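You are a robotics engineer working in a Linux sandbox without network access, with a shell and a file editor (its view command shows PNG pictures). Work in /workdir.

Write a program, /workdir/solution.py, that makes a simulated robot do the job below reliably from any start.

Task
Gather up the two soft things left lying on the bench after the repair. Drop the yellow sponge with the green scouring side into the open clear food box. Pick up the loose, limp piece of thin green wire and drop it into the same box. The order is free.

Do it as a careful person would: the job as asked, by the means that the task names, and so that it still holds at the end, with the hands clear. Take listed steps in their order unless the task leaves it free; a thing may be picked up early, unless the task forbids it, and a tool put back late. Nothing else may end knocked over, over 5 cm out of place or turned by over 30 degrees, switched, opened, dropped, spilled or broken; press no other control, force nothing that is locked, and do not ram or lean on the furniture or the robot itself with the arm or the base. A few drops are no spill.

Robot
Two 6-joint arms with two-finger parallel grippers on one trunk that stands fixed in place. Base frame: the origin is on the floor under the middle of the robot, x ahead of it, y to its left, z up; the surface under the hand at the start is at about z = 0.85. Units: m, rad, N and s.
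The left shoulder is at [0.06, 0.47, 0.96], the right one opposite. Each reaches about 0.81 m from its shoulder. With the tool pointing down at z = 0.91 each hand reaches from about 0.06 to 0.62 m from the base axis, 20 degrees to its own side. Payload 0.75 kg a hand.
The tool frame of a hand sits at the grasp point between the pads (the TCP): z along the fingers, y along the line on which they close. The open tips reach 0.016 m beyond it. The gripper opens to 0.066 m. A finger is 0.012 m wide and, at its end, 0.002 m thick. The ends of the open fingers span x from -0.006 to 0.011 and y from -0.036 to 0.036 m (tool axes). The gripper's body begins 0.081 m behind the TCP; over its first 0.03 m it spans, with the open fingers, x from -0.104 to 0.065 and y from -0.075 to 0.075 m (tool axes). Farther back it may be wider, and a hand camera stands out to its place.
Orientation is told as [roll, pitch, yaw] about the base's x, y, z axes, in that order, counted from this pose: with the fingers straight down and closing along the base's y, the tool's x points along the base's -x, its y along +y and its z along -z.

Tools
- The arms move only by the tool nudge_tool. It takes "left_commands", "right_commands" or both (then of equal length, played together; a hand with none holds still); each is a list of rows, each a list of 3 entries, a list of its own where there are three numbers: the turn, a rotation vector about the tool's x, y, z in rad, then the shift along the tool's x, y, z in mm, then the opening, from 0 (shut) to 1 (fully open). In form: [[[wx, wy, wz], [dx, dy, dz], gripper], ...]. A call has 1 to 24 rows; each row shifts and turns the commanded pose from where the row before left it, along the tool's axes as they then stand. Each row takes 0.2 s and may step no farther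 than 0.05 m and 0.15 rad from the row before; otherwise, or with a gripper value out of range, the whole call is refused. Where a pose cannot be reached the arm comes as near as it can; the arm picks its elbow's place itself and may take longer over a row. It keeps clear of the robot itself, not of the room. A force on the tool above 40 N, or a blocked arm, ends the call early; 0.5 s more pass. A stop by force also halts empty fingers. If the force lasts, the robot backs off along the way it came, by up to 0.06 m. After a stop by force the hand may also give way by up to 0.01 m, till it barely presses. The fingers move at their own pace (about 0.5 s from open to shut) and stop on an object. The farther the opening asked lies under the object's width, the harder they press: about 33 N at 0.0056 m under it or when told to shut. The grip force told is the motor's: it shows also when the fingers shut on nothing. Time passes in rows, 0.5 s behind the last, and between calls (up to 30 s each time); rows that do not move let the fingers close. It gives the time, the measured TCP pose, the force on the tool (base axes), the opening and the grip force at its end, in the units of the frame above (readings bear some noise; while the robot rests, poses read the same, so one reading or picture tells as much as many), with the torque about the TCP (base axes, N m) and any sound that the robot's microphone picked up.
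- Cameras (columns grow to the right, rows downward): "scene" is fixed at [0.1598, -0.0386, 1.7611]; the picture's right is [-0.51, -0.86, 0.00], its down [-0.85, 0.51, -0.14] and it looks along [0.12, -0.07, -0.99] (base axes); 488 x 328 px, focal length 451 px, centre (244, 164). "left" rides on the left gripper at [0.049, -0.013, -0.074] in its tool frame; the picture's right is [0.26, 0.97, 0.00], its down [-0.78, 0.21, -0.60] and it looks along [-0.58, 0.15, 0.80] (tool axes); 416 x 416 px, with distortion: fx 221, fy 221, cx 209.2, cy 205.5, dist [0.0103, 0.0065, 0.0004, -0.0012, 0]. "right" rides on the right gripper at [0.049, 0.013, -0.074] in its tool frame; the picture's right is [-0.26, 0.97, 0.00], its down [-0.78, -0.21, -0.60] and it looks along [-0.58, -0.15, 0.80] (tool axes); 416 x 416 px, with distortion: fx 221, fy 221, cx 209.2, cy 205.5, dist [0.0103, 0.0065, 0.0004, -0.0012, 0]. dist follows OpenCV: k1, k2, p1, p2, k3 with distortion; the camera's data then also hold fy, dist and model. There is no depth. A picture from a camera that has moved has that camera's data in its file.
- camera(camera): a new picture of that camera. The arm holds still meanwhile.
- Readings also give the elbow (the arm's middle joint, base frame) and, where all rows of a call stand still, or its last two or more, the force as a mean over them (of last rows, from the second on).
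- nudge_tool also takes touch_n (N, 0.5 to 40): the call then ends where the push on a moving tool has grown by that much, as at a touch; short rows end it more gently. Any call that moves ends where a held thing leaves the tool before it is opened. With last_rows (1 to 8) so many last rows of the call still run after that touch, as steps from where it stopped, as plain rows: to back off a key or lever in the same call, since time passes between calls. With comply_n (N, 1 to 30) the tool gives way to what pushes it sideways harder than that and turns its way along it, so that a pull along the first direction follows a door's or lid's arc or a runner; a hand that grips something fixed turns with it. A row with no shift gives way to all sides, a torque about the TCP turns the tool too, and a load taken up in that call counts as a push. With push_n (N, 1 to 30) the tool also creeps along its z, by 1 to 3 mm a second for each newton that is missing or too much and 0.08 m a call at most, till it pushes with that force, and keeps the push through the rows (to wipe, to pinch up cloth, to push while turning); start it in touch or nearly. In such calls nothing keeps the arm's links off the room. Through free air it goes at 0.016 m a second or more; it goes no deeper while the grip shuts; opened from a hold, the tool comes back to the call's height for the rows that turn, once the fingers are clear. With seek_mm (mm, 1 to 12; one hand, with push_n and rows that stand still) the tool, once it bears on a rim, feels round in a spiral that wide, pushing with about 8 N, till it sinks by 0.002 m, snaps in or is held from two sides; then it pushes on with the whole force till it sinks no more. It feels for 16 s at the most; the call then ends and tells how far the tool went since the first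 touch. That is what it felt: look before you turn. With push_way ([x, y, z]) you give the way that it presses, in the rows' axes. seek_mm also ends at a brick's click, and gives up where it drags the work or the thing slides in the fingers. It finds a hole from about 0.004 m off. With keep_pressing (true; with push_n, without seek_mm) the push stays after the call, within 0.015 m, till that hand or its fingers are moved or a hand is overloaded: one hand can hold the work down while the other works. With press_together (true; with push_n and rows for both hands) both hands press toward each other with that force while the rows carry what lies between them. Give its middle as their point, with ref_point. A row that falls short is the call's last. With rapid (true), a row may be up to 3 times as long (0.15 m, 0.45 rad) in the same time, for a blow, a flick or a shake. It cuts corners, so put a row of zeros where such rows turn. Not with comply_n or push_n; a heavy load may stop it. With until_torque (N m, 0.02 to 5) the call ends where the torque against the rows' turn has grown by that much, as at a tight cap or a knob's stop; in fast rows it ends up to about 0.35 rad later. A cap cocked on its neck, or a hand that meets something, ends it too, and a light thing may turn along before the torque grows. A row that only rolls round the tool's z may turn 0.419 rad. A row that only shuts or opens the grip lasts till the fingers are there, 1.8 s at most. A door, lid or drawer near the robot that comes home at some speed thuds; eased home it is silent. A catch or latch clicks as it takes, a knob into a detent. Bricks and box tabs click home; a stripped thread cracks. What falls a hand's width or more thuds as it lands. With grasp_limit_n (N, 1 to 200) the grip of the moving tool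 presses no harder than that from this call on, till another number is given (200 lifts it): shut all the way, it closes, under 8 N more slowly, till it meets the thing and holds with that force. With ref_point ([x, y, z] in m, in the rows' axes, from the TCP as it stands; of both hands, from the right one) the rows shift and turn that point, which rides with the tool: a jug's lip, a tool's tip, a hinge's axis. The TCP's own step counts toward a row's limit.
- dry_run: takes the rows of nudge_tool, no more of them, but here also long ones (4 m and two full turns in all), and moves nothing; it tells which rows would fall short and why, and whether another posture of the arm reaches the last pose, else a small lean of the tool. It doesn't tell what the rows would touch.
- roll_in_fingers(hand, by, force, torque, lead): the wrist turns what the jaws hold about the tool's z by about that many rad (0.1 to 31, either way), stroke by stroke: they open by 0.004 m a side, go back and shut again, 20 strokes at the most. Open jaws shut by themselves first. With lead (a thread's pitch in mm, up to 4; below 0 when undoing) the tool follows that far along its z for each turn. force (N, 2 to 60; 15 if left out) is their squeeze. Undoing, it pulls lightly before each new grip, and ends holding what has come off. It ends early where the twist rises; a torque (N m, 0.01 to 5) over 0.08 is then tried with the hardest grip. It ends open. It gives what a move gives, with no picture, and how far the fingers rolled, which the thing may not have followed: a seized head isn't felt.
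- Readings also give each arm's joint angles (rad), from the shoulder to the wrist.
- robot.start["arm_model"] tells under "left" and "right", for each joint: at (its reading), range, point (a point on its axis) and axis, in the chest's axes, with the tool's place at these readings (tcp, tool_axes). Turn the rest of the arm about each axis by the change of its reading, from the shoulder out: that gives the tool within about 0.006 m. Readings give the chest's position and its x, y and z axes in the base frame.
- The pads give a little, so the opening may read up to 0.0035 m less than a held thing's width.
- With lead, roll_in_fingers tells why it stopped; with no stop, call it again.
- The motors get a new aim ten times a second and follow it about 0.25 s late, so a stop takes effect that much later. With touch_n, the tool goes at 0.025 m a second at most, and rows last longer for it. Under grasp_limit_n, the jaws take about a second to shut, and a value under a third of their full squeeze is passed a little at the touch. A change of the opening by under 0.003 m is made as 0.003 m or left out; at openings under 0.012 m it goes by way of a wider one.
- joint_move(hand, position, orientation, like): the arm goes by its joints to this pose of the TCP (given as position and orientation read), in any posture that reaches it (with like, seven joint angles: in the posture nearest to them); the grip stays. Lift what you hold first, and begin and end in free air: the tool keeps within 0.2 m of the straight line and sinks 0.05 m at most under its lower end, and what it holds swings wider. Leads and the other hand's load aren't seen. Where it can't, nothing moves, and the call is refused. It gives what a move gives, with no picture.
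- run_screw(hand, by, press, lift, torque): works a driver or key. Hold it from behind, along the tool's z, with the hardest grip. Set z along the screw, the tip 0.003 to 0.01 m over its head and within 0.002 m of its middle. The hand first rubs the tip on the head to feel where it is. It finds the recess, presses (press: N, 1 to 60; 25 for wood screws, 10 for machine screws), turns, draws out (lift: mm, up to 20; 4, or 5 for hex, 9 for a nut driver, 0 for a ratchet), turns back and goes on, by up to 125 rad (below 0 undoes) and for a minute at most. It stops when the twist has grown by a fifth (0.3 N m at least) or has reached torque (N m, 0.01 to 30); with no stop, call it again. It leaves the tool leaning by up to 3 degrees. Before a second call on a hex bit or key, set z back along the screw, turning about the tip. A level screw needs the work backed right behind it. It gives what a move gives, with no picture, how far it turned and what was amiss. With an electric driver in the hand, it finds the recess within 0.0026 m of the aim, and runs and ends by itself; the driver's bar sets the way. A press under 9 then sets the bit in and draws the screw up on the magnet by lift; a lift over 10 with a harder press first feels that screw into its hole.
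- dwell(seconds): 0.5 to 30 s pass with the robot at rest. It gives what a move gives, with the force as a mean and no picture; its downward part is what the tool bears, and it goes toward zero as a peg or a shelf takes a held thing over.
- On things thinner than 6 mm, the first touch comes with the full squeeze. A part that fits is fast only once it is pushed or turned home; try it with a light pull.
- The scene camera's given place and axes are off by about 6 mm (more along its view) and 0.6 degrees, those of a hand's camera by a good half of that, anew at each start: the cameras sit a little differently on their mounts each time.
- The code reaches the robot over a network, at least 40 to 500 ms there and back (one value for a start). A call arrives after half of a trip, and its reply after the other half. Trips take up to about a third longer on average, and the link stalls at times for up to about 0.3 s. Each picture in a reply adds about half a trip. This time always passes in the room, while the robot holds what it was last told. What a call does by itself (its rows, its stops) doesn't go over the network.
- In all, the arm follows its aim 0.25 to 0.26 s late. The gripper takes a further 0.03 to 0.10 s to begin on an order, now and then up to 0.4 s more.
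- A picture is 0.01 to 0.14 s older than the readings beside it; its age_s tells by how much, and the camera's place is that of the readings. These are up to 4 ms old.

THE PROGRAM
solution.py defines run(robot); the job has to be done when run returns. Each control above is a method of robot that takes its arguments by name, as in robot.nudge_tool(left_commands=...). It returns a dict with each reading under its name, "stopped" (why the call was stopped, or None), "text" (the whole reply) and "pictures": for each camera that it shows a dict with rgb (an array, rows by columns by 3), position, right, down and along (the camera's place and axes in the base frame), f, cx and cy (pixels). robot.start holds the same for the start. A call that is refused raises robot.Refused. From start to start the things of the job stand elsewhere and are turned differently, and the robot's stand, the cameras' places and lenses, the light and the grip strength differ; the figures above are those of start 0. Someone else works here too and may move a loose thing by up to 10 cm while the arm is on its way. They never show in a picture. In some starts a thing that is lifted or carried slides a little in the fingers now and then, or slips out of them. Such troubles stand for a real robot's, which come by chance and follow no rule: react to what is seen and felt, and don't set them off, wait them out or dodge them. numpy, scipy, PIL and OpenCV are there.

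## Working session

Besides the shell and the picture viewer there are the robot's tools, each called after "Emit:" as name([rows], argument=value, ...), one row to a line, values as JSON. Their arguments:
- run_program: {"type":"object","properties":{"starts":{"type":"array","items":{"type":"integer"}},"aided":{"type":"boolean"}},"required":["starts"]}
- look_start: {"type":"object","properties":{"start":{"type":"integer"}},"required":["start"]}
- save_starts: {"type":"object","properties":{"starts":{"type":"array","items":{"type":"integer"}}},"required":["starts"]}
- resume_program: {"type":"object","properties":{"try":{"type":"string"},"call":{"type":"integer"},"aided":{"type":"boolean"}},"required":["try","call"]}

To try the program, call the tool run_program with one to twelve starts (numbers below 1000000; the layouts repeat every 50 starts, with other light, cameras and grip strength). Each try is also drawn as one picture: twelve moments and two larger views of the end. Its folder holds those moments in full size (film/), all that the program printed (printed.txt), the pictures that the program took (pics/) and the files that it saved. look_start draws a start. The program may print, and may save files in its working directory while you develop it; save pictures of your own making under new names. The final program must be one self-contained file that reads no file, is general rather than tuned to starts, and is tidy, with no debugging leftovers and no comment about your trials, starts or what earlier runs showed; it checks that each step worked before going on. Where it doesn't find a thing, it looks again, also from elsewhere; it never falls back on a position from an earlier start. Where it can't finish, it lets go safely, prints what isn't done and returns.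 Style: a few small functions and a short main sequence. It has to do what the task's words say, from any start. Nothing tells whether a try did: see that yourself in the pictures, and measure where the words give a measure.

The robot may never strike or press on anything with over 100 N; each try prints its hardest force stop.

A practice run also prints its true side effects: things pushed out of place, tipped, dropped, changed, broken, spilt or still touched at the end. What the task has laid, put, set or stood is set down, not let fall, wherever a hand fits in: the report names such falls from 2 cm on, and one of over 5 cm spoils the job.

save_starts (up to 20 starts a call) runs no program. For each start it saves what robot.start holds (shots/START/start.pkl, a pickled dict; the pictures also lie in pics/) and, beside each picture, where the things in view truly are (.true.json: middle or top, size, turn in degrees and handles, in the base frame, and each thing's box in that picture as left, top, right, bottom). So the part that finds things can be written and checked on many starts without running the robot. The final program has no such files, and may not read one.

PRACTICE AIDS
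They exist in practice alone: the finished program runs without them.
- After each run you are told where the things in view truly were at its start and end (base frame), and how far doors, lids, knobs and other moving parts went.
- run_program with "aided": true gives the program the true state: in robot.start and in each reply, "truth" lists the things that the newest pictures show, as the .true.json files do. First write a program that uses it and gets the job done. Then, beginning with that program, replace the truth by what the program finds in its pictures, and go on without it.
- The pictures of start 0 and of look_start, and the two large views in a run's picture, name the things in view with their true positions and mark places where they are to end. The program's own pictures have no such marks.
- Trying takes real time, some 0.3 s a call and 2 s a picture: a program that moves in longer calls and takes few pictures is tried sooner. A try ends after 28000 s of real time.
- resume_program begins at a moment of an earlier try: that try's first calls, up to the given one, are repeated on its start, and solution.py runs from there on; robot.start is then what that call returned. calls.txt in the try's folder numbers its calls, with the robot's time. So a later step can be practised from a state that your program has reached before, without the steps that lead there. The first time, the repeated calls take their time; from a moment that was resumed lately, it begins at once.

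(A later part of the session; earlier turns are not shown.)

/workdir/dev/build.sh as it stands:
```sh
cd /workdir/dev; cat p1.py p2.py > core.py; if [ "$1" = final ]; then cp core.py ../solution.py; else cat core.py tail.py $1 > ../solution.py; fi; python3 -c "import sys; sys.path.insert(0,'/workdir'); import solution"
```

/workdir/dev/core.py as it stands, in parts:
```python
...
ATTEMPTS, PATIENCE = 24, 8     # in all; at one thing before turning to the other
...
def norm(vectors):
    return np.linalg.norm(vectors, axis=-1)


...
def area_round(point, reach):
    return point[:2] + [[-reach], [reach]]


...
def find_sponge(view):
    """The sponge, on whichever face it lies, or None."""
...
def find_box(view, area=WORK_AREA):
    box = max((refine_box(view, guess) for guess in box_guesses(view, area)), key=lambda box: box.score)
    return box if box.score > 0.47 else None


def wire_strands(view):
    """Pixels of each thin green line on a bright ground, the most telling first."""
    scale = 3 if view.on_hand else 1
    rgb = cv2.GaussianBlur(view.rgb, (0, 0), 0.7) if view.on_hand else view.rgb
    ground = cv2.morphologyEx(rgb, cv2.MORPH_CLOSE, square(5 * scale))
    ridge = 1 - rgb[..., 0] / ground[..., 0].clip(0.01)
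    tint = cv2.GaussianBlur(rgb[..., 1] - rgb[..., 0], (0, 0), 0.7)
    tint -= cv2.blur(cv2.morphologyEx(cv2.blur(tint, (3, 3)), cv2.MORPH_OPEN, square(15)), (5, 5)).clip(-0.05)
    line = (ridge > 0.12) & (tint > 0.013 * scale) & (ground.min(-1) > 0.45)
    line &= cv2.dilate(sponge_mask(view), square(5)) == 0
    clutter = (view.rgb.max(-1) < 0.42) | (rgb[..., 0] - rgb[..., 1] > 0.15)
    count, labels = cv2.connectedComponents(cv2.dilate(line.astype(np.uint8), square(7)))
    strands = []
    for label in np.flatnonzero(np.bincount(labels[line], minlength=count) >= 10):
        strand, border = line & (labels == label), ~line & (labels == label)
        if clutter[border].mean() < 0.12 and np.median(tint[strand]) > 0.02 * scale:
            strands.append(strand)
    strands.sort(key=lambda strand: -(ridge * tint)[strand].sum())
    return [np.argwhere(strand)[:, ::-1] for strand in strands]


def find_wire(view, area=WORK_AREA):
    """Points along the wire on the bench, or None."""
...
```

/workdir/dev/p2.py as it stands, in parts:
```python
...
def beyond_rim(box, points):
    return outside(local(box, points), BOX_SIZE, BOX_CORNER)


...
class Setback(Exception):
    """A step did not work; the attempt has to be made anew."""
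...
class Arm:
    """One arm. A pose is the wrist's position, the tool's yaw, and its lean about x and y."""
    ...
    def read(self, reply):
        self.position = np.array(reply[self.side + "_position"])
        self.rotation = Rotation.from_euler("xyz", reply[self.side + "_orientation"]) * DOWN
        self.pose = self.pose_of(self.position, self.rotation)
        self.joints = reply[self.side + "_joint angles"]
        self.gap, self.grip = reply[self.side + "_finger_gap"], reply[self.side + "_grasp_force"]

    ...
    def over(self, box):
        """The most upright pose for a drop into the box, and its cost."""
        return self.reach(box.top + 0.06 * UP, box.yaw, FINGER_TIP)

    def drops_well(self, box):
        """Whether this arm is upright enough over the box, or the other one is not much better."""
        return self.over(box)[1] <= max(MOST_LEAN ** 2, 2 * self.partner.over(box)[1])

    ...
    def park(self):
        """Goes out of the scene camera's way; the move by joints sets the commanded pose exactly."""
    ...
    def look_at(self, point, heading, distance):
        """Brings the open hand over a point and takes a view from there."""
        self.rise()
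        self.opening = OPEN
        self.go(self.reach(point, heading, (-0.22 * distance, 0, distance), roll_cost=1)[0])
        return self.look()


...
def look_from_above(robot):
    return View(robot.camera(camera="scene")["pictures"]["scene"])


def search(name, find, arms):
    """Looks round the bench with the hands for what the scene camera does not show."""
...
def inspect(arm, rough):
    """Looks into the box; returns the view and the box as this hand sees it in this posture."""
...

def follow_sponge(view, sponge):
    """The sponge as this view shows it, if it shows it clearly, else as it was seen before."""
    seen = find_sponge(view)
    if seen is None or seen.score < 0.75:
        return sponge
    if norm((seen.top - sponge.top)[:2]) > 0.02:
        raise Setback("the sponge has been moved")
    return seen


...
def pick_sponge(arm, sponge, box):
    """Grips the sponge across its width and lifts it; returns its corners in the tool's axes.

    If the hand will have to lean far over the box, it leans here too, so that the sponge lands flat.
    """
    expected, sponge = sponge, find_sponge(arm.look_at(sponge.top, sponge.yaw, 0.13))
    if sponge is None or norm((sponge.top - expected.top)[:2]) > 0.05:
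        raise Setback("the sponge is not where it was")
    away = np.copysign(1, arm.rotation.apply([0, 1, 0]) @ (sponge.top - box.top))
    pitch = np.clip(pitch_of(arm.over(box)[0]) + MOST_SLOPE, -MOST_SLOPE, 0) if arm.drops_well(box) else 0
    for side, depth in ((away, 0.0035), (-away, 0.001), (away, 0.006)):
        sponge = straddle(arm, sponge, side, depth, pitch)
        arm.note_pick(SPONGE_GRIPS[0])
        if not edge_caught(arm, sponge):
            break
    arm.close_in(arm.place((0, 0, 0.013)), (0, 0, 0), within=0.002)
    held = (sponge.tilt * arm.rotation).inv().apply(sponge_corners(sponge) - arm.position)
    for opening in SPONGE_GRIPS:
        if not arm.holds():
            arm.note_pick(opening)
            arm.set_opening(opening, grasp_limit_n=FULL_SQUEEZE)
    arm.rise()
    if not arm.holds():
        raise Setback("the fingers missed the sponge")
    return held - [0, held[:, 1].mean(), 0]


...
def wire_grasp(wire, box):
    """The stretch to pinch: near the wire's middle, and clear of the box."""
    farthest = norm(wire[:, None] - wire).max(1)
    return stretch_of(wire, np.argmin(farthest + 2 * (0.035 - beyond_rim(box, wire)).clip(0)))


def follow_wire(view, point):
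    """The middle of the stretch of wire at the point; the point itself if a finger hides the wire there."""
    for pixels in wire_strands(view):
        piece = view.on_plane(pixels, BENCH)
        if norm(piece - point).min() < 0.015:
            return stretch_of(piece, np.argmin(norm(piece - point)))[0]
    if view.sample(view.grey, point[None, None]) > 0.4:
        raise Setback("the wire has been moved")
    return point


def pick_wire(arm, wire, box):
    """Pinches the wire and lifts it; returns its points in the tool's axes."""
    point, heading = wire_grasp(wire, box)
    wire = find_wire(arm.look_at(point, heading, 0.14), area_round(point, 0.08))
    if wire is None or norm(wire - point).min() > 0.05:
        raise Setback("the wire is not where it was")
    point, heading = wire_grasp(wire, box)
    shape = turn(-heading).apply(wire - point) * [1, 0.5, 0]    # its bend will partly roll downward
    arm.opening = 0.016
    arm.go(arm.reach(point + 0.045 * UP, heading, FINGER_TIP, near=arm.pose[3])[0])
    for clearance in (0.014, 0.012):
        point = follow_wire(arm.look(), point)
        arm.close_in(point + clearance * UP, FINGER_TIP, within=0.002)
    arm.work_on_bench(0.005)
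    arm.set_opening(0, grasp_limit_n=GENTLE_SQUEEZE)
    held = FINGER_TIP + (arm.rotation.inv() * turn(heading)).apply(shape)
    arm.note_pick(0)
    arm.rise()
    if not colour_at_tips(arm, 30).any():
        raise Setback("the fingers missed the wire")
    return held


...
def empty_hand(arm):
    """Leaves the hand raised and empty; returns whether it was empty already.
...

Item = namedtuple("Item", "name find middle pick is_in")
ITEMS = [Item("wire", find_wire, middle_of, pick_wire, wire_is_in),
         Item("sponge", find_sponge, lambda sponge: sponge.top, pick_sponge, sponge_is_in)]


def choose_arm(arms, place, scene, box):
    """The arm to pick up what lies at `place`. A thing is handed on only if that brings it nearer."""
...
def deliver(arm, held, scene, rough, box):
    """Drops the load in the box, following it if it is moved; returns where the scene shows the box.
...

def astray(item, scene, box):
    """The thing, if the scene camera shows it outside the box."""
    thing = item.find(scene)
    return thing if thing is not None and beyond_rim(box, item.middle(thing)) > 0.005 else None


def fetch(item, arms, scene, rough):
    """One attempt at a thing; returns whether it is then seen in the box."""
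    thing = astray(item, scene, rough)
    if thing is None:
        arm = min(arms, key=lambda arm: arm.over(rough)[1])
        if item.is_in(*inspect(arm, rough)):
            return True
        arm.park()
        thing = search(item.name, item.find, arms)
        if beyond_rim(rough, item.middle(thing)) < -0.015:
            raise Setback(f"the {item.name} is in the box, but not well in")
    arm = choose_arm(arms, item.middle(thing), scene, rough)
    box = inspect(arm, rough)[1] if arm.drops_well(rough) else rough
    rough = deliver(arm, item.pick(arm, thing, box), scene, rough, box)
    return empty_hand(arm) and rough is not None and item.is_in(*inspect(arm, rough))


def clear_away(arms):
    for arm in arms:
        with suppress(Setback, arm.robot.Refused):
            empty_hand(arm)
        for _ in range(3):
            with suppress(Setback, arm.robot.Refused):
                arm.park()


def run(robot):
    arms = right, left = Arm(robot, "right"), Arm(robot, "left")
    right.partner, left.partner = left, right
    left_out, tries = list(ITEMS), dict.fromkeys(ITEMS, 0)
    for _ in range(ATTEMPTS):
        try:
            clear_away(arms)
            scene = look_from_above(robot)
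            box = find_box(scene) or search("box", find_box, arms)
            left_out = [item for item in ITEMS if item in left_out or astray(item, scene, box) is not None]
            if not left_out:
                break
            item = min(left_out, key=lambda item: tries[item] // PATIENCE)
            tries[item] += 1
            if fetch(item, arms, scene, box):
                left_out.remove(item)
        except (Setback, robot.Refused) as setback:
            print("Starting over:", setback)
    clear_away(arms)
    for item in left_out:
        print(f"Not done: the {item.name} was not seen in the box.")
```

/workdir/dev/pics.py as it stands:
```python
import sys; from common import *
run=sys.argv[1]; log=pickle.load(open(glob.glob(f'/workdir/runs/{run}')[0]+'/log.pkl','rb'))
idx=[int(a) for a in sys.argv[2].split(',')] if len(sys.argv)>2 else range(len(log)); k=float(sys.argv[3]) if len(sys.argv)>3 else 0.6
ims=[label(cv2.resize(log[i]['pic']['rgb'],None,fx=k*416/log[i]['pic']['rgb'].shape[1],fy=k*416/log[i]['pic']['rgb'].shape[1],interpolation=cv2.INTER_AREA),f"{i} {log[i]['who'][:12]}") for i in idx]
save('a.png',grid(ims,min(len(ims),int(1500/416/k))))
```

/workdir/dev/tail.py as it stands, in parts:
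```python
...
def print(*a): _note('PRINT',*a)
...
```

```bash
cd /workdir/dev; python3 - <<'EOF'
s=open('p1.py').read()
old="strands.sort(key=lambda strand: -(ridge * tint)[strand].sum())"
assert old in s
s=s.replace(old,"strands.sort(key=lambda strand: -(ridge * (tint - 0.02 * scale))[strand].sum())")
open('p1.py','w').write(s)
s=open('p2.py').read()
def rep(a,b):
    global s
    assert s.count(a)==1,(s.count(a),a)
    s=s.replace(a,b)
rep('''def follow_sponge(view, sponge):''','''def examine_sponge(arm, sponge, _box):
    """The sponge as the hand sees it from close above, or None if it is not there."""
    seen = find_sponge(arm.look_at(sponge.top, sponge.yaw, 0.13))
    return seen if seen is not None and norm((seen.top - sponge.top)[:2]) < 0.05 else None


def follow_sponge(view, sponge):''')
rep('''    expected, sponge = sponge, find_sponge(arm.look_at(sponge.top, sponge.yaw, 0.13))
    if sponge is None or norm((sponge.top - expected.top)[:2]) > 0.05:
        raise Setback("the sponge is not where it was")
''','')
rep('''def follow_wire(view, point):''','''def examine_wire(arm, wire, box):
    """The wire as the hand sees it from close above, or None if it is not there."""
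    point, heading = wire_grasp(wire, box)
    seen = find_wire(arm.look_at(point, heading, 0.14), area_round(point, 0.08))
    return seen if seen is not None and norm(seen - point).min() < 0.05 else None


def follow_wire(view, point):''')
rep('''    point, heading = wire_grasp(wire, box)
    wire = find_wire(arm.look_at(point, heading, 0.14), area_round(point, 0.08))
    if wire is None or norm(wire - point).min() > 0.05:
        raise Setback("the wire is not where it was")
    point, heading = wire_grasp(wire, box)
''','''    point, heading = wire_grasp(wire, box)
''')
rep('''Item = namedtuple("Item", "name find middle pick is_in")
ITEMS = [Item("wire", find_wire, middle_of, pick_wire, wire_is_in),
         Item("sponge", find_sponge, lambda sponge: sponge.top, pick_sponge, sponge_is_in)]
''','''class Item:
    """A thing to fetch: the steps that are special to it, and how the work on it stands."""

    def __init__(self, name, find, middle, examine, pick, is_in):
        self.name, self.find, self.middle = name, find, middle
        self.examine, self.pick, self.is_in = examine, pick, is_in
        self.done, self.tries = False, 0
        self.mirages = []   # places where it was sighted, but not found on a closer look
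''')
i=s.index('def astray('); j=s.index('def clear_away')
s=s[:i]+'''def astray(item, scene, box):
    """The thing, if the scene camera shows it outside the box, but not where it has misled twice."""
    thing = item.find(scene)
    if thing is None or beyond_rim(box, item.middle(thing)) < 0.005:
        return None
    return thing if sum(norm(place - item.middle(thing)) < 0.04 for place in item.mirages) < 2 else None


def fetch(item, arms, scene, rough):
    """One attempt at a thing; it is done once it is seen in the box."""
    thing = astray(item, scene, rough)
    if thing is None:
        arm = min(arms, key=lambda arm: arm.over(rough)[1])
        item.done = item.is_in(*inspect(arm, rough))
        if item.done:
            return
        arm.park()
        thing = search(item.name, item.find, arms)
        if beyond_rim(rough, item.middle(thing)) < -0.015:
            raise Setback(f"the {item.name} is in the box, but not well in")
    arm = choose_arm(arms, item.middle(thing), scene, rough)
    box = inspect(arm, rough)[1] if arm.drops_well(rough) else rough
    seen = item.examine(arm, thing, box)
    if seen is None:
        item.mirages.append(item.middle(thing))
        raise Setback(f"the {item.name} is not where it was")
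    item.done = False
    rough = deliver(arm, item.pick(arm, seen, box), scene, rough, box)
    item.done = empty_hand(arm) and rough is not None and item.is_in(*inspect(arm, rough))


'''+s[j:]
i=s.index('def run(robot)')
s=s[:i]+'''def run(robot):
    arms = right, left = Arm(robot, "right"), Arm(robot, "left")
    right.partner, left.partner = left, right
    items = [Item("wire", find_wire, middle_of, examine_wire, pick_wire, wire_is_in),
             Item("sponge", find_sponge, lambda sponge: sponge.top, examine_sponge, pick_sponge, sponge_is_in)]
    for _ in range(ATTEMPTS):
        try:
            clear_away(arms)
            scene = look_from_above(robot)
            box = find_box(scene) or search("box", find_box, arms)
            left_out = [item for item in items if not item.done or astray(item, scene, box) is not None]
            if not left_out:
                break
            item = min(left_out, key=lambda item: item.tries // PATIENCE)
            item.tries += 1
            fetch(item, arms, scene, box)
        except (Setback, robot.Refused) as setback:
            print("Starting over:", setback)
    clear_away(arms)
    for item in items:
        if not item.done:
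            print(f"Not done: the {item.name} was not seen in the box.")
'''
open('p2.py','w').write(s)
s=open('tail.py').read()
s='\n'.join(l for l in s.split('\n') if not l.startswith('ITEMS='))
open('tail.py','w').write(s)
EOF
sh build.sh; python3 -m pyflakes core.py 2>&1 | head; awk 'length>116' core.py
```

```text
python3.13: No module named pyflakes
```

Emit:
run_program(starts=[167,172,173,174,177,178,179,181,182,183,158,217], aided=true)

```text
start 167: the program ran to its end; ended at 187 s after 137 calls; force stops 0; side effects: none; picture: runs/044_start167/film.png
truly, at the start (base frame, m): sponge middle [0.332, -0.184, 0.866]; food box middle [0.391, 0.098, 0.88], turned -14.0 degrees; green wire middle [0.513, -0.118, 0.851]
truly, at the end (base frame, m): sponge middle [0.395, 0.102, 0.872]; food box middle [0.391, 0.101, 0.88], turned -14.0 degrees; green wire middle [0.387, 0.106, 0.855]; throttle slider middle [0.587, -0.492, 0.892], slid to -0.0 (shut 0.0, open 0.04); transmitter power switch middle [0.595, -0.538, 0.892], slid to 0.0 (shut 0.0, open 0.012); steering wheel middle [0.607, -0.6, 0.894], turned to 45.0 degrees (shut 0.0, open 90.0)
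truly, parts that move: throttle slider slides from 0 (shut) to 40 (open) mm: -0 at the start, -0 to -0 on the way, -0 at the end; steering wheel turns from 0 (shut) to 90 (open) degrees: 45 at the start, 45 to 45 on the way, 45 at the end; front left wheel turns from 0 (shut) to 360 (open) degrees: -0 at the start, -0 to -0 on the way, -0 at the end; servo lead turns from 0 (shut) to 50 (open) degrees: -0 at the start, -0 to -0 on the way, -0 at the end; servo lead turns from 0 (shut) to 50 (open) degrees: 0 at the start, 0 to 0 on the way, 0 at the end; suspension arm turns from 0 (shut) to 7 (open) degrees: -0 at the start, -0 to -0 on the way, -0 at the end; front right wheel turns from 0 (shut) to 360 (open) degrees: 0 at the start, 0 to 0 on the way, 0 at the end; motor fan turns from 0 (shut) to 360 (open) degrees: -0 at the start, -0 to -0 on the way, -0 at the end

start 172: the program ran to its end; ended at 90 s after 72 calls; force stops 0; side effects: none; picture: runs/044_start172/film.png
truly, at the start (base frame, m): sponge middle [0.378, -0.212, 0.866]; food box middle [0.51, -0.019, 0.88], turned -116.0 degrees; green wire middle [0.563, -0.168, 0.851]
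truly, at the end (base frame, m): sponge middle [0.514, -0.012, 0.872]; food box middle [0.51, -0.019, 0.88], turned -116.0 degrees; throttle slider middle [0.637, -0.542, 0.892], slid to -0.0 (shut 0.0, open 0.04)
truly, parts that move: front left wheel turns from 0 (shut) to 360 (open) degrees: -0 at the start, -0 to -0 on the way, -0 at the end; suspension arm turns from 0 (shut) to 7 (open) degrees: -0 at the start, -0 to -0 on the way, -0 at the end; servo lead turns from 0 (shut) to 50 (open) degrees: -0 at the start, -0 to -0 on the way, -0 at the end; servo lead turns from 0 (shut) to 50 (open) degrees: 0 at the start, 0 to 0 on the way, 0 at the end; suspension arm turns from 0 (shut) to 7 (open) degrees: -0 at the start, -0 to -0 on the way, -0 at the end; steering knuckle turns from 0 (shut) to 16 (open) degrees: 0 at the start, 0 to 0 on the way, 0 at the end; front right wheel turns from 0 (shut) to 360 (open) degrees: 0 at the start, 0 to 0 on the way, 0 at the end; pickup wheel turns from 0 (shut) to 360 (open) degrees: -0 at the start, -0 to -0 on the way, -0 at the end

start 173: the program ran to its end; ended at 95 s after 72 calls; force stops 0; side effects: none; picture: runs/044_start173/film.png
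truly, at the start (base frame, m): sponge middle [0.392, -0.338, 0.866]; food box middle [0.464, -0.025, 0.88], turned -167.0 degrees; green wire middle [0.563, -0.168, 0.851]
truly, at the end (base frame, m): sponge middle [0.468, -0.02, 0.873]; food box middle [0.462, -0.021, 0.88], turned -171.0 degrees; throttle slider middle [0.637, -0.542, 0.892], slid to -0.0 (shut 0.0, open 0.04)
truly, parts that move: throttle slider slides from 0 (shut) to 40 (open) mm: -0 at the start, -0 to -0 on the way, -0 at the end; front left wheel turns from 0 (shut) to 360 (open) degrees: -0 at the start, -0 to -0 on the way, -0 at the end; suspension arm turns from 0 (shut) to 7 (open) degrees: -0 at the start, -0 to -0 on the way, -0 at the end; servo lead turns from 0 (shut) to 50 (open) degrees: -0 at the start, -0 to -0 on the way, -0 at the end; steering knuckle turns from 0 (shut) to 16 (open) degrees: 0 at the start, 0 to 0 on the way, 0 at the end; front right wheel turns from 0 (shut) to 360 (open) degrees: 0 at the start, 0 to 0 on the way, 0 at the end; pickup wheel turns from 0 (shut) to 360 (open) degrees: -0 at the start, -0 to -0 on the way, -0 at the end; servo lead turns from 0 (shut) to 50 (open) degrees: -0 at the start, -0 to -0 on the way, -0 at the end

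start 174: the program ran to its end; ended at 103 s after 73 calls; force stops 0; side effects: none; picture: runs/044_start174/film.png
truly, at the start (base frame, m): sponge middle [0.474, -0.37, 0.866]; food box middle [0.39, -0.216, 0.88], turned -88.0 degrees; green wire middle [0.513, -0.218, 0.851]
truly, at the end (base frame, m): sponge middle [0.39, -0.217, 0.872]; food box middle [0.39, -0.216, 0.88], turned -88.0 degrees; throttle slider middle [0.587, -0.592, 0.892], slid to -0.0 (shut 0.0, open 0.04); transmitter power switch middle [0.595, -0.638, 0.892], slid to 0.0 (shut 0.0, open 0.012); spare wheel middle [0.565, 0.735, 0.863], turned -50.0 degrees; spare shock absorber middle [0.605, 0.637, 0.856], turned -78.0 degrees
truly, parts that move: front left wheel turns from 0 (shut) to 360 (open) degrees: -0 at the start, -0 to -0 on the way, -0 at the end; servo lead turns from 0 (shut) to 50 (open) degrees: -0 at the start, -0 to -0 on the way, -0 at the end; suspension arm turns from 0 (shut) to 7 (open) degrees: -0 at the start, -0 to -0 on the way, -0 at the end; suspension arm turns from 0 (shut) to 7 (open) degrees: -0 at the start, -0 to -0 on the way, -0 at the end; front right wheel turns from 0 (shut) to 360 (open) degrees: 0 at the start, 0 to 0 on the way, 0 at the end; rear left wheel turns from 0 (shut) to 360 (open) degrees: -0 at the start, -0 to -0 on the way, -0 at the end; battery strap turns from 180 (shut) to 0 (open) degrees: -0 at the start, -0 to -0 on the way, -0 at the end; pickup wheel turns from 0 (shut) to 360 (open) degrees: -0 at the start, -0 to -0 on the way, -0 at the end

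start 177: the program ran to its end; ended at 113 s after 76 calls; force stops 0; side effects: none; picture: runs/044_start177/film.png
truly, at the start (base frame, m): sponge middle [0.334, -0.2, 0.866]; food box middle [0.465, -0.017, 0.88], turned -49.0 degrees; green wire middle [0.513, -0.168, 0.851]
truly, at the end (base frame, m): sponge middle [0.469, -0.021, 0.872]; food box middle [0.465, -0.017, 0.88], turned -49.0 degrees; throttle slider middle [0.587, -0.542, 0.892], slid to -0.0 (shut 0.0, open 0.04); transmitter power switch middle [0.595, -0.588, 0.892], slid to 0.0 (shut 0.0, open 0.012); steering wheel middle [0.607, -0.65, 0.894], turned to 45.0 degrees (shut 0.0, open 90.0)
truly, parts that move: transmitter power switch slides from 0 (shut) to 12 (open) mm: 0 at the start, 0 to 0 on the way, 0 at the end; steering wheel turns from 0 (shut) to 90 (open) degrees: 45 at the start, 45 to 45 on the way, 45 at the end; front left wheel turns from 0 (shut) to 360 (open) degrees: -0 at the start, -0 to -0 on the way, -0 at the end; suspension arm turns from 0 (shut) to 7 (open) degrees: -0 at the start, -0 to -0 on the way, -0 at the end; servo lead turns from 0 (shut) to 50 (open) degrees: -0 at the start, -0 to -0 on the way, -0 at the end; suspension arm turns from 0 (shut) to 7 (open) degrees: -0 at the start, -0 to -0 on the way, -0 at the end; steering knuckle turns from 0 (shut) to 16 (open) degrees: 0 at the start, 0 to 0 on the way, 0 at the end; front right wheel turns from 0 (shut) to 360 (open) degrees: 0 at the start, 0 to 0 on the way, 0 at the end

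start 178: the program ran to its end; ended at 127 s after 83 calls; force stops 0; side effects: none; picture: runs/044_start178/film.png
truly, at the start (base frame, m): sponge middle [0.322, -0.274, 0.866]; food box middle [0.313, 0.02, 0.88], turned 109.0 degrees; green wire middle [0.463, -0.218, 0.851]; front left wheel middle [0.637, -0.152, 0.88], turned to -0.0 degrees (shut 0.0, open 360.0); suspension arm middle [0.664, -0.128, 0.874], turned to -0.0 degrees (shut 0.0, open 7.0)
truly, at the end (base frame, m): sponge middle [0.321, 0.031, 0.887]; food box middle [0.32, 0.022, 0.88], turned 110.0 degrees; green wire middle [0.3, -0.01, 0.89]; throttle slider middle [0.537, -0.592, 0.892], slid to -0.0 (shut 0.0, open 0.04); transmitter power switch middle [0.545, -0.638, 0.892], slid to 0.0 (shut 0.0, open 0.012); steering wheel middle [0.557, -0.7, 0.894], turned to 45.0 degrees (shut 0.0, open 90.0); radio transmitter middle [0.596, -0.65, 0.893], turned -90.0 degrees
truly, parts that move: front left wheel turns from 0 (shut) to 360 (open) degrees: -0 at the start, -0 to -0 on the way, -0 at the end; suspension arm turns from 0 (shut) to 7 (open) degrees: -0 at the start, -0 to -0 on the way, -0 at the end; pickup wheel turns from 0 (shut) to 360 (open) degrees: -0 at the start, -0 to -0 on the way, -0 at the end; steering knuckle turns from 0 (shut) to 16 (open) degrees: 0 at the start, 0 to 0 on the way, 0 at the end; front right wheel turns from 0 (shut) to 360 (open) degrees: 0 at the start, 0 to 0 on the way, 0 at the end; servo lead turns from 0 (shut) to 50 (open) degrees: -0 at the start, -0 to -0 on the way, -0 at the end; servo lead turns from 0 (shut) to 50 (open) degrees: 0 at the start, 0 to 0 on the way, 0 at the end; pickup wheel turns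 from 0 (shut) to 360 (open) degrees: -0 at the start, -0 to -0 on the way, -0 at the end

start 179: the program ran to its end; ended at 201 s after 131 calls; force stops 0; side effects: none; picture: runs/044_start179/film.png
truly, at the start (base frame, m): sponge middle [0.361, -0.249, 0.866]; food box middle [0.432, 0.092, 0.88], turned -70.0 degrees; green wire middle [0.513, -0.118, 0.851]
truly, at the end (base frame, m): sponge middle [0.43, 0.094, 0.872]; food box middle [0.432, 0.092, 0.88], turned -70.0 degrees; throttle slider middle [0.587, -0.492, 0.892], slid to -0.0 (shut 0.0, open 0.04); transmitter power switch middle [0.595, -0.538, 0.892], slid to 0.0 (shut 0.0, open 0.012); steering wheel middle [0.607, -0.6, 0.894], turned to 45.0 degrees (shut 0.0, open 90.0)
truly, parts that move: front left wheel turns from 0 (shut) to 360 (open) degrees: -0 at the start, -0 to -0 on the way, -0 at the end; servo lead turns from 0 (shut) to 50 (open) degrees: -0 at the start, -0 to -0 on the way, -0 at the end; servo lead turns from 0 (shut) to 50 (open) degrees: 0 at the start, 0 to 0 on the way, 0 at the end; suspension arm turns from 0 (shut) to 7 (open) degrees: -0 at the start, -0 to -0 on the way, -0 at the end; motor fan turns from 0 (shut) to 360 (open) degrees: -0 at the start, -0 to -0 on the way, -0 at the end; rear left wheel turns from 0 (shut) to 360 (open) degrees: -0 at the start, -0 to -0 on the way, -0 at the end; front right wheel turns from 0 (shut) to 360 (open) degrees: 0 at the start, 0 to 0 on the way, 0 at the end; suspension arm turns from 0 (shut) to 7 (open) degrees: -0 at the start, -0 to -0 on the way, -0 at the end

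start 181: the program ran to its end; ended at 105 s after 78 calls; force stops 0; side effects: none; picture: runs/044_start181/film.png
truly, at the start (base frame, m): sponge middle [0.457, -0.215, 0.866]; food box middle [0.331, -0.008, 0.88], turned 125.0 degrees; green wire middle [0.463, -0.118, 0.851]; front left wheel middle [0.637, -0.052, 0.88], turned to -0.0 degrees (shut 0.0, open 360.0)
truly, at the end (base frame, m): sponge middle [0.331, -0.02, 0.872]; food box middle [0.332, -0.02, 0.88], turned 125.0 degrees; throttle slider middle [0.537, -0.492, 0.892], slid to -0.0 (shut 0.0, open 0.04); transmitter power switch middle [0.545, -0.538, 0.892], slid to 0.0 (shut 0.0, open 0.012); steering wheel middle [0.557, -0.6, 0.894], turned to 45.0 degrees (shut 0.0, open 90.0); radio transmitter middle [0.596, -0.55, 0.893], turned -90.0 degrees; marker cone middle [0.555, -0.705, 0.871], turned -90.0 degrees; marker cone middle [0.515, -0.775, 0.871], turned -67.0 degrees
truly, parts that move: front left wheel turns from 0 (shut) to 360 (open) degrees: -0 at the start, -0 to -0 on the way, -0 at the end; throttle slider slides from 0 (shut) to 40 (open) mm: -0 at the start, -0 to -0 on the way, -0 at the end; steering wheel turns from 0 (shut) to 90 (open) degrees: 45 at the start, 45 to 45 on the way, 45 at the end; suspension arm turns from 0 (shut) to 7 (open) degrees: -0 at the start, -0 to -0 on the way, -0 at the end; servo lead turns from 0 (shut) to 50 (open) degrees: -0 at the start, -0 to -0 on the way, -0 at the end; servo lead turns from 0 (shut) to 50 (open) degrees: 0 at the start, 0 to 0 on the way, 0 at the end; steering knuckle turns from 0 (shut) to 16 (open) degrees: 0 at the start, 0 to 0 on the way, 0 at the end; front right wheel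 turns from 0 (shut) to 360 (open) degrees: 0 at the start, 0 to 0 on the way, 0 at the end

start 182: the program ran to its end; ended at 92 s after 75 calls; force stops 0; side effects: none; picture: runs/044_start182/film.png
truly, at the start (base frame, m): sponge middle [0.382, -0.412, 0.866]; food box middle [0.456, -0.178, 0.88], turned 109.0 degrees; green wire middle [0.563, -0.218, 0.851]
truly, at the end (base frame, m): sponge middle [0.455, -0.17, 0.871]; food box middle [0.456, -0.178, 0.88], turned 109.0 degrees; throttle slider middle [0.637, -0.592, 0.892], slid to -0.0 (shut 0.0, open 0.04)
truly, parts that move: throttle slider slides from 0 (shut) to 40 (open) mm: -0 at the start, -0 to -0 on the way, -0 at the end; front left wheel turns from 0 (shut) to 360 (open) degrees: -0 at the start, -0 to -0 on the way, -0 at the end; suspension arm turns from 0 (shut) to 7 (open) degrees: -0 at the start, -0 to -0 on the way, -0 at the end; servo lead turns from 0 (shut) to 50 (open) degrees: -0 at the start, -0 to -0 on the way, -0 at the end; suspension arm turns from 0 (shut) to 7 (open) degrees: -0 at the start, -0 to -0 on the way, -0 at the end; front right wheel turns from 0 (shut) to 360 (open) degrees: 0 at the start, 0 to 0 on the way, 0 at the end; motor fan turns from 0 (shut) to 360 (open) degrees: -0 at the start, -0 to -0 on the way, -0 at the end; rear left wheel turns from 0 (shut) to 360 (open) degrees: -0 at the start, -0 to -0 on the way, -0 at the end

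start 183: the program ran to its end; ended at 107 s after 80 calls; force stops 0; side effects: none; picture: runs/044_start183/film.png
truly, at the start (base frame, m): sponge middle [0.435, -0.463, 0.866]; food box middle [0.358, -0.047, 0.88], turned 62.0 degrees; green wire middle [0.513, -0.268, 0.851]; front left wheel middle [0.687, -0.202, 0.88], turned to -0.0 degrees (shut 0.0, open 360.0)
truly, at the end (base frame, m): sponge middle [0.356, -0.053, 0.872]; food box middle [0.358, -0.047, 0.88], turned 62.0 degrees; throttle slider middle [0.587, -0.642, 0.892], slid to -0.0 (shut 0.0, open 0.04); transmitter power switch middle [0.595, -0.688, 0.892], slid to 0.0 (shut 0.0, open 0.012)
truly, parts that move: front left wheel turns from 0 (shut) to 360 (open) degrees: -0 at the start, -0 to -0 on the way, -0 at the end; suspension arm turns from 0 (shut) to 7 (open) degrees: -0 at the start, -0 to -0 on the way, -0 at the end; pickup wheel turns from 0 (shut) to 360 (open) degrees: -0 at the start, -0 to -0 on the way, -0 at the end; steering knuckle turns from 0 (shut) to 16 (open) degrees: 0 at the start, 0 to 0 on the way, 0 at the end; servo lead turns from 0 (shut) to 50 (open) degrees: -0 at the start, -0 to -0 on the way, 0 at the end; front right wheel turns from 0 (shut) to 360 (open) degrees: 0 at the start, 0 to 0 on the way, 0 at the end; battery strap turns from 180 (shut) to 0 (open) degrees: -0 at the start, -0 to -0 on the way, -0 at the end; pickup wheel turns from 0 (shut) to 360 (open) degrees: -0 at the start, -0 to -0 on the way, -0 at the end

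start 158: the program ran to its end; ended at 90 s after 70 calls; force stops 0; side effects: none; picture: runs/044_start158/film.png
truly, at the start (base frame, m): sponge middle [0.402, -0.213, 0.866]; food box middle [0.373, 0.035, 0.88], turned 124.0 degrees; green wire middle [0.513, -0.118, 0.851]
truly, at the end (base frame, m): sponge middle [0.369, 0.044, 0.885]; food box middle [0.373, 0.035, 0.88], turned 124.0 degrees; throttle slider middle [0.587, -0.492, 0.892], slid to -0.0 (shut 0.0, open 0.04); transmitter power switch middle [0.595, -0.538, 0.892], slid to 0.0 (shut 0.0, open 0.012); steering wheel middle [0.607, -0.6, 0.894], turned to 45.0 degrees (shut 0.0, open 90.0)
truly, parts that move: front left wheel turns from 0 (shut) to 360 (open) degrees: -0 at the start, -0 to -0 on the way, -0 at the end; suspension arm turns from 0 (shut) to 7 (open) degrees: -0 at the start, -0 to -0 on the way, -0 at the end; servo lead turns from 0 (shut) to 50 (open) degrees: -0 at the start, -0 to -0 on the way, -0 at the end; suspension arm turns from 0 (shut) to 7 (open) degrees: -0 at the start, -0 to -0 on the way, -0 at the end; steering knuckle turns from 0 (shut) to 16 (open) degrees: 0 at the start, 0 to 0 on the way, 0 at the end; front right wheel turns from 0 (shut) to 360 (open) degrees: 0 at the start, 0 to 0 on the way, 0 at the end; pickup wheel turns from 0 (shut) to 360 (open) degrees: -0 at the start, -0 to -0 on the way, -0 at the end; motor fan turns from 0 (shut) to 360 (open) degrees: -0 at the start, -0 to -0 on the way, -0 at the end

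start 217: the program ran to its end; ended at 181 s after 126 calls; force stops 0; side effects: none; picture: runs/044_start217/film.png
truly, at the start (base frame, m): sponge middle [0.332, -0.184, 0.866]; food box middle [0.391, 0.098, 0.88], turned -14.0 degrees; green wire middle [0.513, -0.118, 0.851]
truly, at the end (base frame, m): sponge middle [0.39, 0.098, 0.873]; food box middle [0.391, 0.098, 0.88], turned -14.0 degrees; green wire middle [0.373, 0.098, 0.855]; throttle slider middle [0.587, -0.492, 0.892], slid to -0.0 (shut 0.0, open 0.04); transmitter power switch middle [0.595, -0.538, 0.892], slid to 0.0 (shut 0.0, open 0.012); steering wheel middle [0.607, -0.6, 0.894], turned to 45.0 degrees (shut 0.0, open 90.0)
truly, parts that move: throttle slider slides from 0 (shut) to 40 (open) mm: -0 at the start, -0 to -0 on the way, -0 at the end; transmitter power switch slides from 0 (shut) to 12 (open) mm: 0 at the start, 0 to 0 on the way, 0 at the end; steering wheel turns from 0 (shut) to 90 (open) degrees: 45 at the start, 45 to 45 on the way, 45 at the end; front left wheel turns from 0 (shut) to 360 (open) degrees: -0 at the start, -0 to -0 on the way, -0 at the end; servo lead turns from 0 (shut) to 50 (open) degrees: -0 at the start, -0 to -0 on the way, -0 at the end; servo lead turns from 0 (shut) to 50 (open) degrees: 0 at the start, 0 to 0 on the way, 0 at the end; suspension arm turns from 0 (shut) to 7 (open) degrees: -0 at the start, -0 to -0 on the way, -0 at the end; motor fan turns from 0 (shut) to 360 (open) degrees: -0 at the start, -0 to -0 on the way, -0 at the end
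```

```bash
cd /workdir/dev; python3 summ.py 044; cut -c1-175 ../runs/044_start178/notes.txt | sed -n '15,200p' | grep -v "^ *refine"
```

```text
044_start158 t=90.4 g[-3, 17, 5] s[10, -2, 35] | g Win e g Sin
044_start167 t=186.4 g[-5, 4, 5] s[4, 2, 22] | [40.8] relay g Win e [123.0] relay e g Sin [181.5] the wire is not where it was
044_start172 t=90.2 g[12, -18, 5] s[-8, 1, 22] | g Win e g Sin
044_start173 t=95.2 g[8, -11, 5] s[-6, 0, 23] | g Win e g Sin
044_start174 t=102.4 g[2, -16, 5] s[1, 0, 22] | g Win e g Sin
044_start177 t=112.5 g[4, -17, 5] s[6, 0, 22] | g Win e g Sin
044_start178 t=126.5 g[-23, 30, 40] s[8, -4, 37] | g Win e g g g Sin
044_start179 t=200.3 g[7, -16, 5] s[-3, -1, 22] | [39.8] relay g g g Win e [135.4] relay e g g g Sin
044_start181 t=104.2 g[5, 15, 5] s[1, 1, 22] | g Win e g Sin
044_start182 t=91.9 g[12, 20, 5] s[8, -2, 21] | g Win e g Sin
044_start183 t=106.3 g[-4, 15, 5] s[-6, -1, 22] | g Win e g Sin
044_start217 t=180.3 g[-17, -4, 5] s[-1, 0, 23] | [40.1] relay g Win e [125.0] relay e g Sin
9 PIC 2 right look_at<examine_wire
     find_wire n192 mid[ 467 -211  850] span115
10 t20.2 r pick_wire<fetch [ 460.2 -208.1  905.9] [ 0  1 41] Fz -1.2 gap 0.0163 0.1  
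11 PIC 3 right pick_wire<fetch
     follow_wire [ 461.2 -204.8  850. ]
12 t21.8 r close_in<pick_wire [ 467.3 -201.6  890.3] [ 0 -1 41] Fz 6.0 gap 0.0163 0.1  
13 t23.0 r close_in<pick_wire [ 463.9 -202.9  883.2] [ 1  0 41] Fz 3.1 gap 0.0163 0.1  
14 t24.0 r close_in<pick_wire [ 461.4 -203.6  880.1] [ 1  1 41] Fz 2.6 gap 0.0163 0.0  
15 PIC 4 right pick_wire<fetch
     follow_wire [ 460.2 -204.9  850. ]
16 t27.0 r work_on_bench<pick_wire [ 461.2 -203.8  865.4] [ 1  1 41] Fz 14.2 gap 0.0161 0.1  
17 t29.2 r set_opening<work_on_bench [ 463.4 -206.3  865.2] [ 1  1 41] Fz 11.9 gap 0.0047 0.8  
      TRUE green wire (0.464, -0.219, 0.851) 0.851
18 t30.4 r set_opening<pick_wire [ 464.7 -207.7  864.9] [ 0  0 41] Fz 17.9 gap 0.0 20.7  
      TRUE green wire (0.462, -0.218, 0.851) 0.852
19 t32.6 r rise<pick_wire [ 461.6 -204.8  972. ] [ 1  3 42] Fz -8.6 gap 0.0 20.0  
      TRUE green wire (0.458, -0.215, 0.957) 0.958
20 PIC 5 right colour_at_tips<pick_wire
      TRUE green wire (0.458, -0.215, 0.957) 0.959
     colour_at_tips [ True  True]
21 t37.0 r carry<deliver [298.2  17.6 992.1] [ -2  -3 103] Fz -9.1 gap 0.0 19.3  
      TRUE green wire (0.307, 0.006, 0.976) 0.978
22 PIC 6 scene look_from_above<deliver
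23 t39.0 r close_in<drop_in [300.   19.2 947.8] [ -2  -3 103] Fz 5.4 gap 0.0 19.6  
      TRUE green wire (0.309, 0.007, 0.932) 0.933
24 t39.9 r close_in<drop_in [299.8  18.9 940.5] [ -2  -3 103] Fz 5.6 gap 0.0 19.0  
      TRUE green wire (0.31, 0.007, 0.924) 0.926
25 t41.1 r close_in<drop_in [300.1  17.8 922.3] [ -3  -3 103] Fz 4.4 gap 0.0 19.4  
      TRUE green wire (0.31, 0.006, 0.906) 0.908
26 t42.1 r close_in<drop_in [300.4  18.5 917.8] [ -3  -3 103] Fz 4.4 gap 0.0 19.7  
      TRUE green wire (0.311, 0.008, 0.901) 0.903
27 t43.1 r close_in<drop_in [300.2  17.9 912.8] [ -3  -3 103] Fz 5.2 gap 0.0 20.0  
      TRUE green wire (0.311, 0.008, 0.897) 0.899
28 t44.7 r set_opening<drop_in [300.   17.4 911. ] [ -3  -3 103] Fz 1.9 gap 0.0279 0.1  
      TRUE food box (0.313, 0.02, 0.88) 110.0 0
      TRUE green wire (0.293, -0.009, 0.894) 0.919
29 t46.5 r rise<empty_hand [300.   17.7 987. ] [ -3  -3 103] Fz -7.9 gap 0.0279 0.1  
      TRUE green wire (0.296, -0.01, 0.89) 0.912
30 PIC 7 right colour_at_tips<load_clings
     colour_at_tips [False False]
31 t48.1 r look_at<inspect [319.3 -11.4 994.5] [  0   0 110] Fz -8.7 gap 0.0659 0.1  
32 PIC 8 right look_at<inspect
     find_box top[303  35 912] yaw110.2 tilt[1.6 3.1] h60 s0.55
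     wire_is_in False
33 t52.6 r park<clear_away [ 236.9 -555.8 1099.4] [ 0  0 18] Fz -10.5 gap 0.0659 0.0  
34 t53.6 r park<clear_away [ 237.9 -558.7 1098.1] [ 0  0 17] Fz -3.8 gap 0.0659 0.1  
35 PIC 9 scene look_from_above
     find_box top[315  14 907] yaw110.3 tilt[0. 0.] h60 s0.78
     find_wire n53 mid[288  -9 850] span123
36 t59.4 l look_at<inspect [ 305.9   41.4 1014.7] [  0   1 -69] Fz -7.8 gap 0.0659 0.0  
37 PIC 10 left look_at<inspect
     find_box top[312  -4 911] yaw108.7 tilt[-0.5 -0.6] h60 s0.59
     wire_is_in True
38 t64.0 l park<clear_away [ 238.3  556.  1094.5] [  0   0 -18] Fz -9.8 gap 0.0659 0.1  
39 t65.1 l park<clear_away [ 238.5  558.3 1096.5] [  0   0 -17] Fz -9.0 gap 0.0659 0.0  
40 PIC 11 scene look_from_above
     find_box top[315  15 907] yaw110.5 tilt[0. 0.] h60 s0.79
     find_wire n51 mid[289  -9 850] span122
     find_sponge top[ 325 -277  878] yaw100.6 tilt[0. 0.] h32 s0.92
41 t71.3 r look_at<inspect [ 321.3  -16.  1013.9] [ -1  -1 110] Fz -10.5 gap 0.0659 0.1  
42 PIC 12 right look_at<inspect
     find_box top[316  34 903] yaw111.4 tilt[-0.7 -2.2] h60 s0.58
43 t75.2 r look_at<examine_sponge [ 330.9 -300.8 1000.1] [  2   1 101] Fz 3.3 gap 0.0659 0.0  
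44 PIC 13 right look_at<examine_sponge
     find_sponge top[ 321 -268  879] yaw101.9 tilt[0.7 1.5] h32 s0.93
45 t77.8 r straddle<pick_sponge [ 316.4 -267.7  948.5] [ -7   1 102] Fz 4.6 gap 0.0659 0.1  
46 PIC 14 right straddle<pick_sponge
     find_sponge top[ 320 -267  881] yaw102.2 tilt[0.3 1.8] h32 s0.96
47 t79.4 r straddle<pick_sponge [ 314.7 -266.4  938.5] [ -8   1 102] Fz 7.4 gap 0.0659 0.0  
48 t80.4 r straddle<pick_sponge [ 314.4 -265.9  921.2] [ -8   1 102] Fz 7.2 gap 0.0659 0.0  
49 PIC 15 right straddle<pick_sponge
     find_sponge top[ 320 -268  881] yaw102.4 tilt[-0.   1.9] h32 s0.96
50 t82.2 r close_in<straddle [ 316.  -264.6  903.8] [ -8   1 102] Fz 7.3 gap 0.0659 0.1  
51 t83.2 r close_in<straddle [ 313.7 -267.   899.1] [ -8   1 102] Fz 6.5 gap 0.0659 0.0  
52 t84.2 r close_in<straddle [ 319.6 -266.8  897.9] [ -9   1 102] Fz 4.2 gap 0.0659 0.0  
53 t85.1 r close_in<straddle [ 320.6 -265.7  897.8] [-10   1 102] Fz 4.1 gap 0.0659 0.0  
      TRUE sponge (0.323, -0.273, 0.866) 0.882
54 t86.2 r close_in<straddle [ 322.9 -263.3  892.9] [-10   1 102] Fz 6.5 gap 0.0659 0.0  
      TRUE sponge (0.326, -0.272, 0.866) 0.882
55 t87.1 r close_in<straddle [ 321.2 -265.3  889.3] [-10   1 102] Fz 8.5 gap 0.0659 0.1  
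56 PIC 16 right edge_caught<pick_sponge
     find_sponge top[ 324 -266  881] yaw101.5 tilt[-0.2  1.6] h32 s0.90
57 t88.7 r close_in<pick_sponge [ 323.  -265.3  880.2] [-10   1 102] Fz 7.2 gap 0.0659 0.0  
58 t89.7 r close_in<pick_sponge [ 322.6 -265.8  876.6] [-10   1 102] Fz 7.3 gap 0.0659 0.1  
59 t91.5 r set_opening<pick_sponge [ 322.7 -265.7  876.2] [-10   1 102] Fz 1.8 gap 0.0407 7.0 stopped in row 1 (right hand): the held thing left the tool; the commanded pose i
      TRUE sponge (0.326, -0.272, 0.866) 0.883
60 t93.5 r rise<pick_sponge [ 321.3 -267.4  985.5] [ -9   2 102] Fz -9.5 gap 0.0405 6.3  
      TRUE sponge (0.324, -0.273, 0.973) 0.992
61 t97.8 r carry<deliver [316.4  29.9 983.8] [ -3 -11 111] Fz -8.7 gap 0.0405 6.3  
      TRUE sponge (0.321, 0.025, 0.973) 1.001
62 PIC 17 scene look_from_above<deliver
      TRUE sponge (0.321, 0.025, 0.973) 1.0
63 t101.1 r carry<deliver [ 315.9 -162.8  975.3] [  3   0 111] Fz 2.4 gap 0.0405 6.3  
      TRUE sponge (0.317, -0.169, 0.965) 0.989
64 PIC 18 scene look_from_above<deliver
      TRUE sponge (0.317, -0.17, 0.965) 0.989
     find_box top[315  14 907] yaw110.5 tilt[0. 0.] h60 s0.77
65 t104.9 r carry<deliver [317.5  29.5 983.8] [ -2 -11 111] Fz -8.4 gap 0.0405 6.9  
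      TRUE sponge (0.322, 0.024, 0.973) 1.001
66 PIC 19 scene look_from_above<deliver
      TRUE sponge (0.322, 0.025, 0.974) 1.001
67 t106.8 r close_in<drop_in [316.5  34.7 959.2] [ -2 -12 110] Fz 6.5 gap 0.0405 6.2  
      TRUE sponge (0.321, 0.03, 0.948) 0.976
68 t107.7 r close_in<drop_in [314.2  33.6 950.3] [ -1 -12 111] Fz 5.1 gap 0.0405 5.8  
      TRUE sponge (0.319, 0.028, 0.94) 0.968
69 t108.9 r close_in<drop_in [315.4  31.7 935. ] [ -2 -11 111] Fz 5.3 gap 0.0405 6.2  
      TRUE sponge (0.32, 0.027, 0.925) 0.952
70 t109.9 r close_in<drop_in [316.5  33.2 934.4] [ -2 -12 111] Fz 6.5 gap 0.0405 6.4  
      TRUE sponge (0.321, 0.028, 0.924) 0.952
      TRUE food box (0.314, 0.02, 0.88) 110.0 0
      TRUE green wire (0.297, -0.01, 0.89) 0.912
71 t110.9 r close_in<drop_in [316.3  33.  930. ] [ -2 -12 111] Fz 6.2 gap 0.0405 6.7  
      TRUE sponge (0.321, 0.028, 0.92) 0.948
      TRUE food box (0.314, 0.021, 0.88) 110.0 0
      TRUE green wire (0.298, -0.009, 0.89) 0.912
72 t111.9 r close_in<drop_in [315.8  32.  924.7] [ -2 -11 111] Fz 5.8 gap 0.0405 6.4  
      TRUE sponge (0.32, 0.027, 0.914) 0.942
73 t113.4 r set_opening<drop_in [315.2  31.6 923.7] [ -2 -11 111] Fz 4.0 gap 0.0655 0.1  
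      TRUE sponge (0.321, 0.026, 0.89) 0.91
      TRUE food box (0.32, 0.022, 0.88) 110.0 0
      TRUE green wire (0.3, -0.009, 0.887) 0.914
74 t115.5 r rise<empty_hand [315.2  30.7 982.5] [ -6  -6 111] Fz -7.8 gap 0.0655 0.0  
      TRUE sponge (0.314, 0.03, 0.888) 0.922
      TRUE green wire (0.299, -0.01, 0.89) 0.915
75 PIC 20 right colour_at_tips<load_clings
      TRUE sponge (0.319, 0.031, 0.887) 0.92
      TRUE green wire (0.3, -0.01, 0.89) 0.915
     colour_at_tips [False  True]
76 t117.5 r load_clings<empty_hand [379.2  30.7 999.7] [-24   2 112] Fz -6.1 gap 0.0655 0.1  
      TRUE sponge (0.321, 0.031, 0.887) 0.919
77 PIC 21 right colour_at_tips<load_clings
     colour_at_tips [False False]
78 t119.5 r load_clings<empty_hand [315.4  31.7 984.8] [ -6  -6 111] Fz -8.0 gap 0.0655 0.1  
79 t120.9 r look_at<inspect [320.8 -12.5 998.4] [  0   0 110] Fz -9.2 gap 0.0655 0.1  
80 PIC 22 right look_at<inspect
     find_box top[319  36 904] yaw112.5 tilt[-0.7 -0.9] h60 s0.68
     sponge_is_in True
81 t125.5 r park<clear_away [ 239.2 -558.1 1096.6] [ 1 -1 17] Fz -9.3 gap 0.0655 0.0  
82 t126.5 r park<clear_away [ 238.3 -559.7 1097. ] [ 0  0 17] Fz -9.4 gap 0.0655 0.1  
83 PIC 23 scene look_from_above
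     find_box top[323  17 907] yaw111.3 tilt[0. 0.] h60 s0.86
     find_wire n45 mid[290  -8 850] span117
     find_sponge top[322  25 913] yaw97.6 tilt[-0. -0.] h64 s0.81
```

```bash
cd /workdir/dev; python3 pics.py 044_start178 1,8,10,22 1.6; cut -c1-175 ../runs/044_start178/notes.txt | sed -n '1,15p'
```

```text
      TRUE sponge (0.322, -0.274, 0.866) 0.882
      TRUE food box (0.313, 0.02, 0.88) 109.0 0
      TRUE green wire (0.463, -0.218, 0.851) 0.851
1 t3.4 r park<clear_away [ 236.1 -558.5 1095.5] [ 1  0 17] Fz -9.0 gap 0.0659 0.1  
2 t4.5 r park<clear_away [ 237.9 -558.9 1096.4] [ 1  0 17] Fz -9.2 gap 0.0659 0.0  
3 t7.7 l park<clear_away [ 236.1  558.3 1095.1] [ -1   0 -17] Fz -8.1 gap 0.0659 0.0  
4 t8.7 l park<clear_away [ 238.   559.4 1096.3] [ -1   0 -17] Fz -9.1 gap 0.0659 0.0  
5 PIC 0 scene look_from_above
     find_box top[315  14 906] yaw109.9 tilt[0. 0.] h60 s0.84
     find_wire n61 mid[ 464 -219  850] span106
6 t14.7 r look_at<inspect [ 319.8  -18.3 1013. ] [ -1  -1 109] Fz -8.9 gap 0.0659 0.0  
7 PIC 1 right look_at<inspect
     find_box top[307  26 911] yaw110.7 tilt[-1.1  1.6] h60 s0.82
8 t18.3 r look_at<examine_wire [ 437.7 -230.8  971.6] [ 0  2 40] Fz 3.0 gap 0.0659 0.1  
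9 PIC 2 right look_at<examine_wire
```

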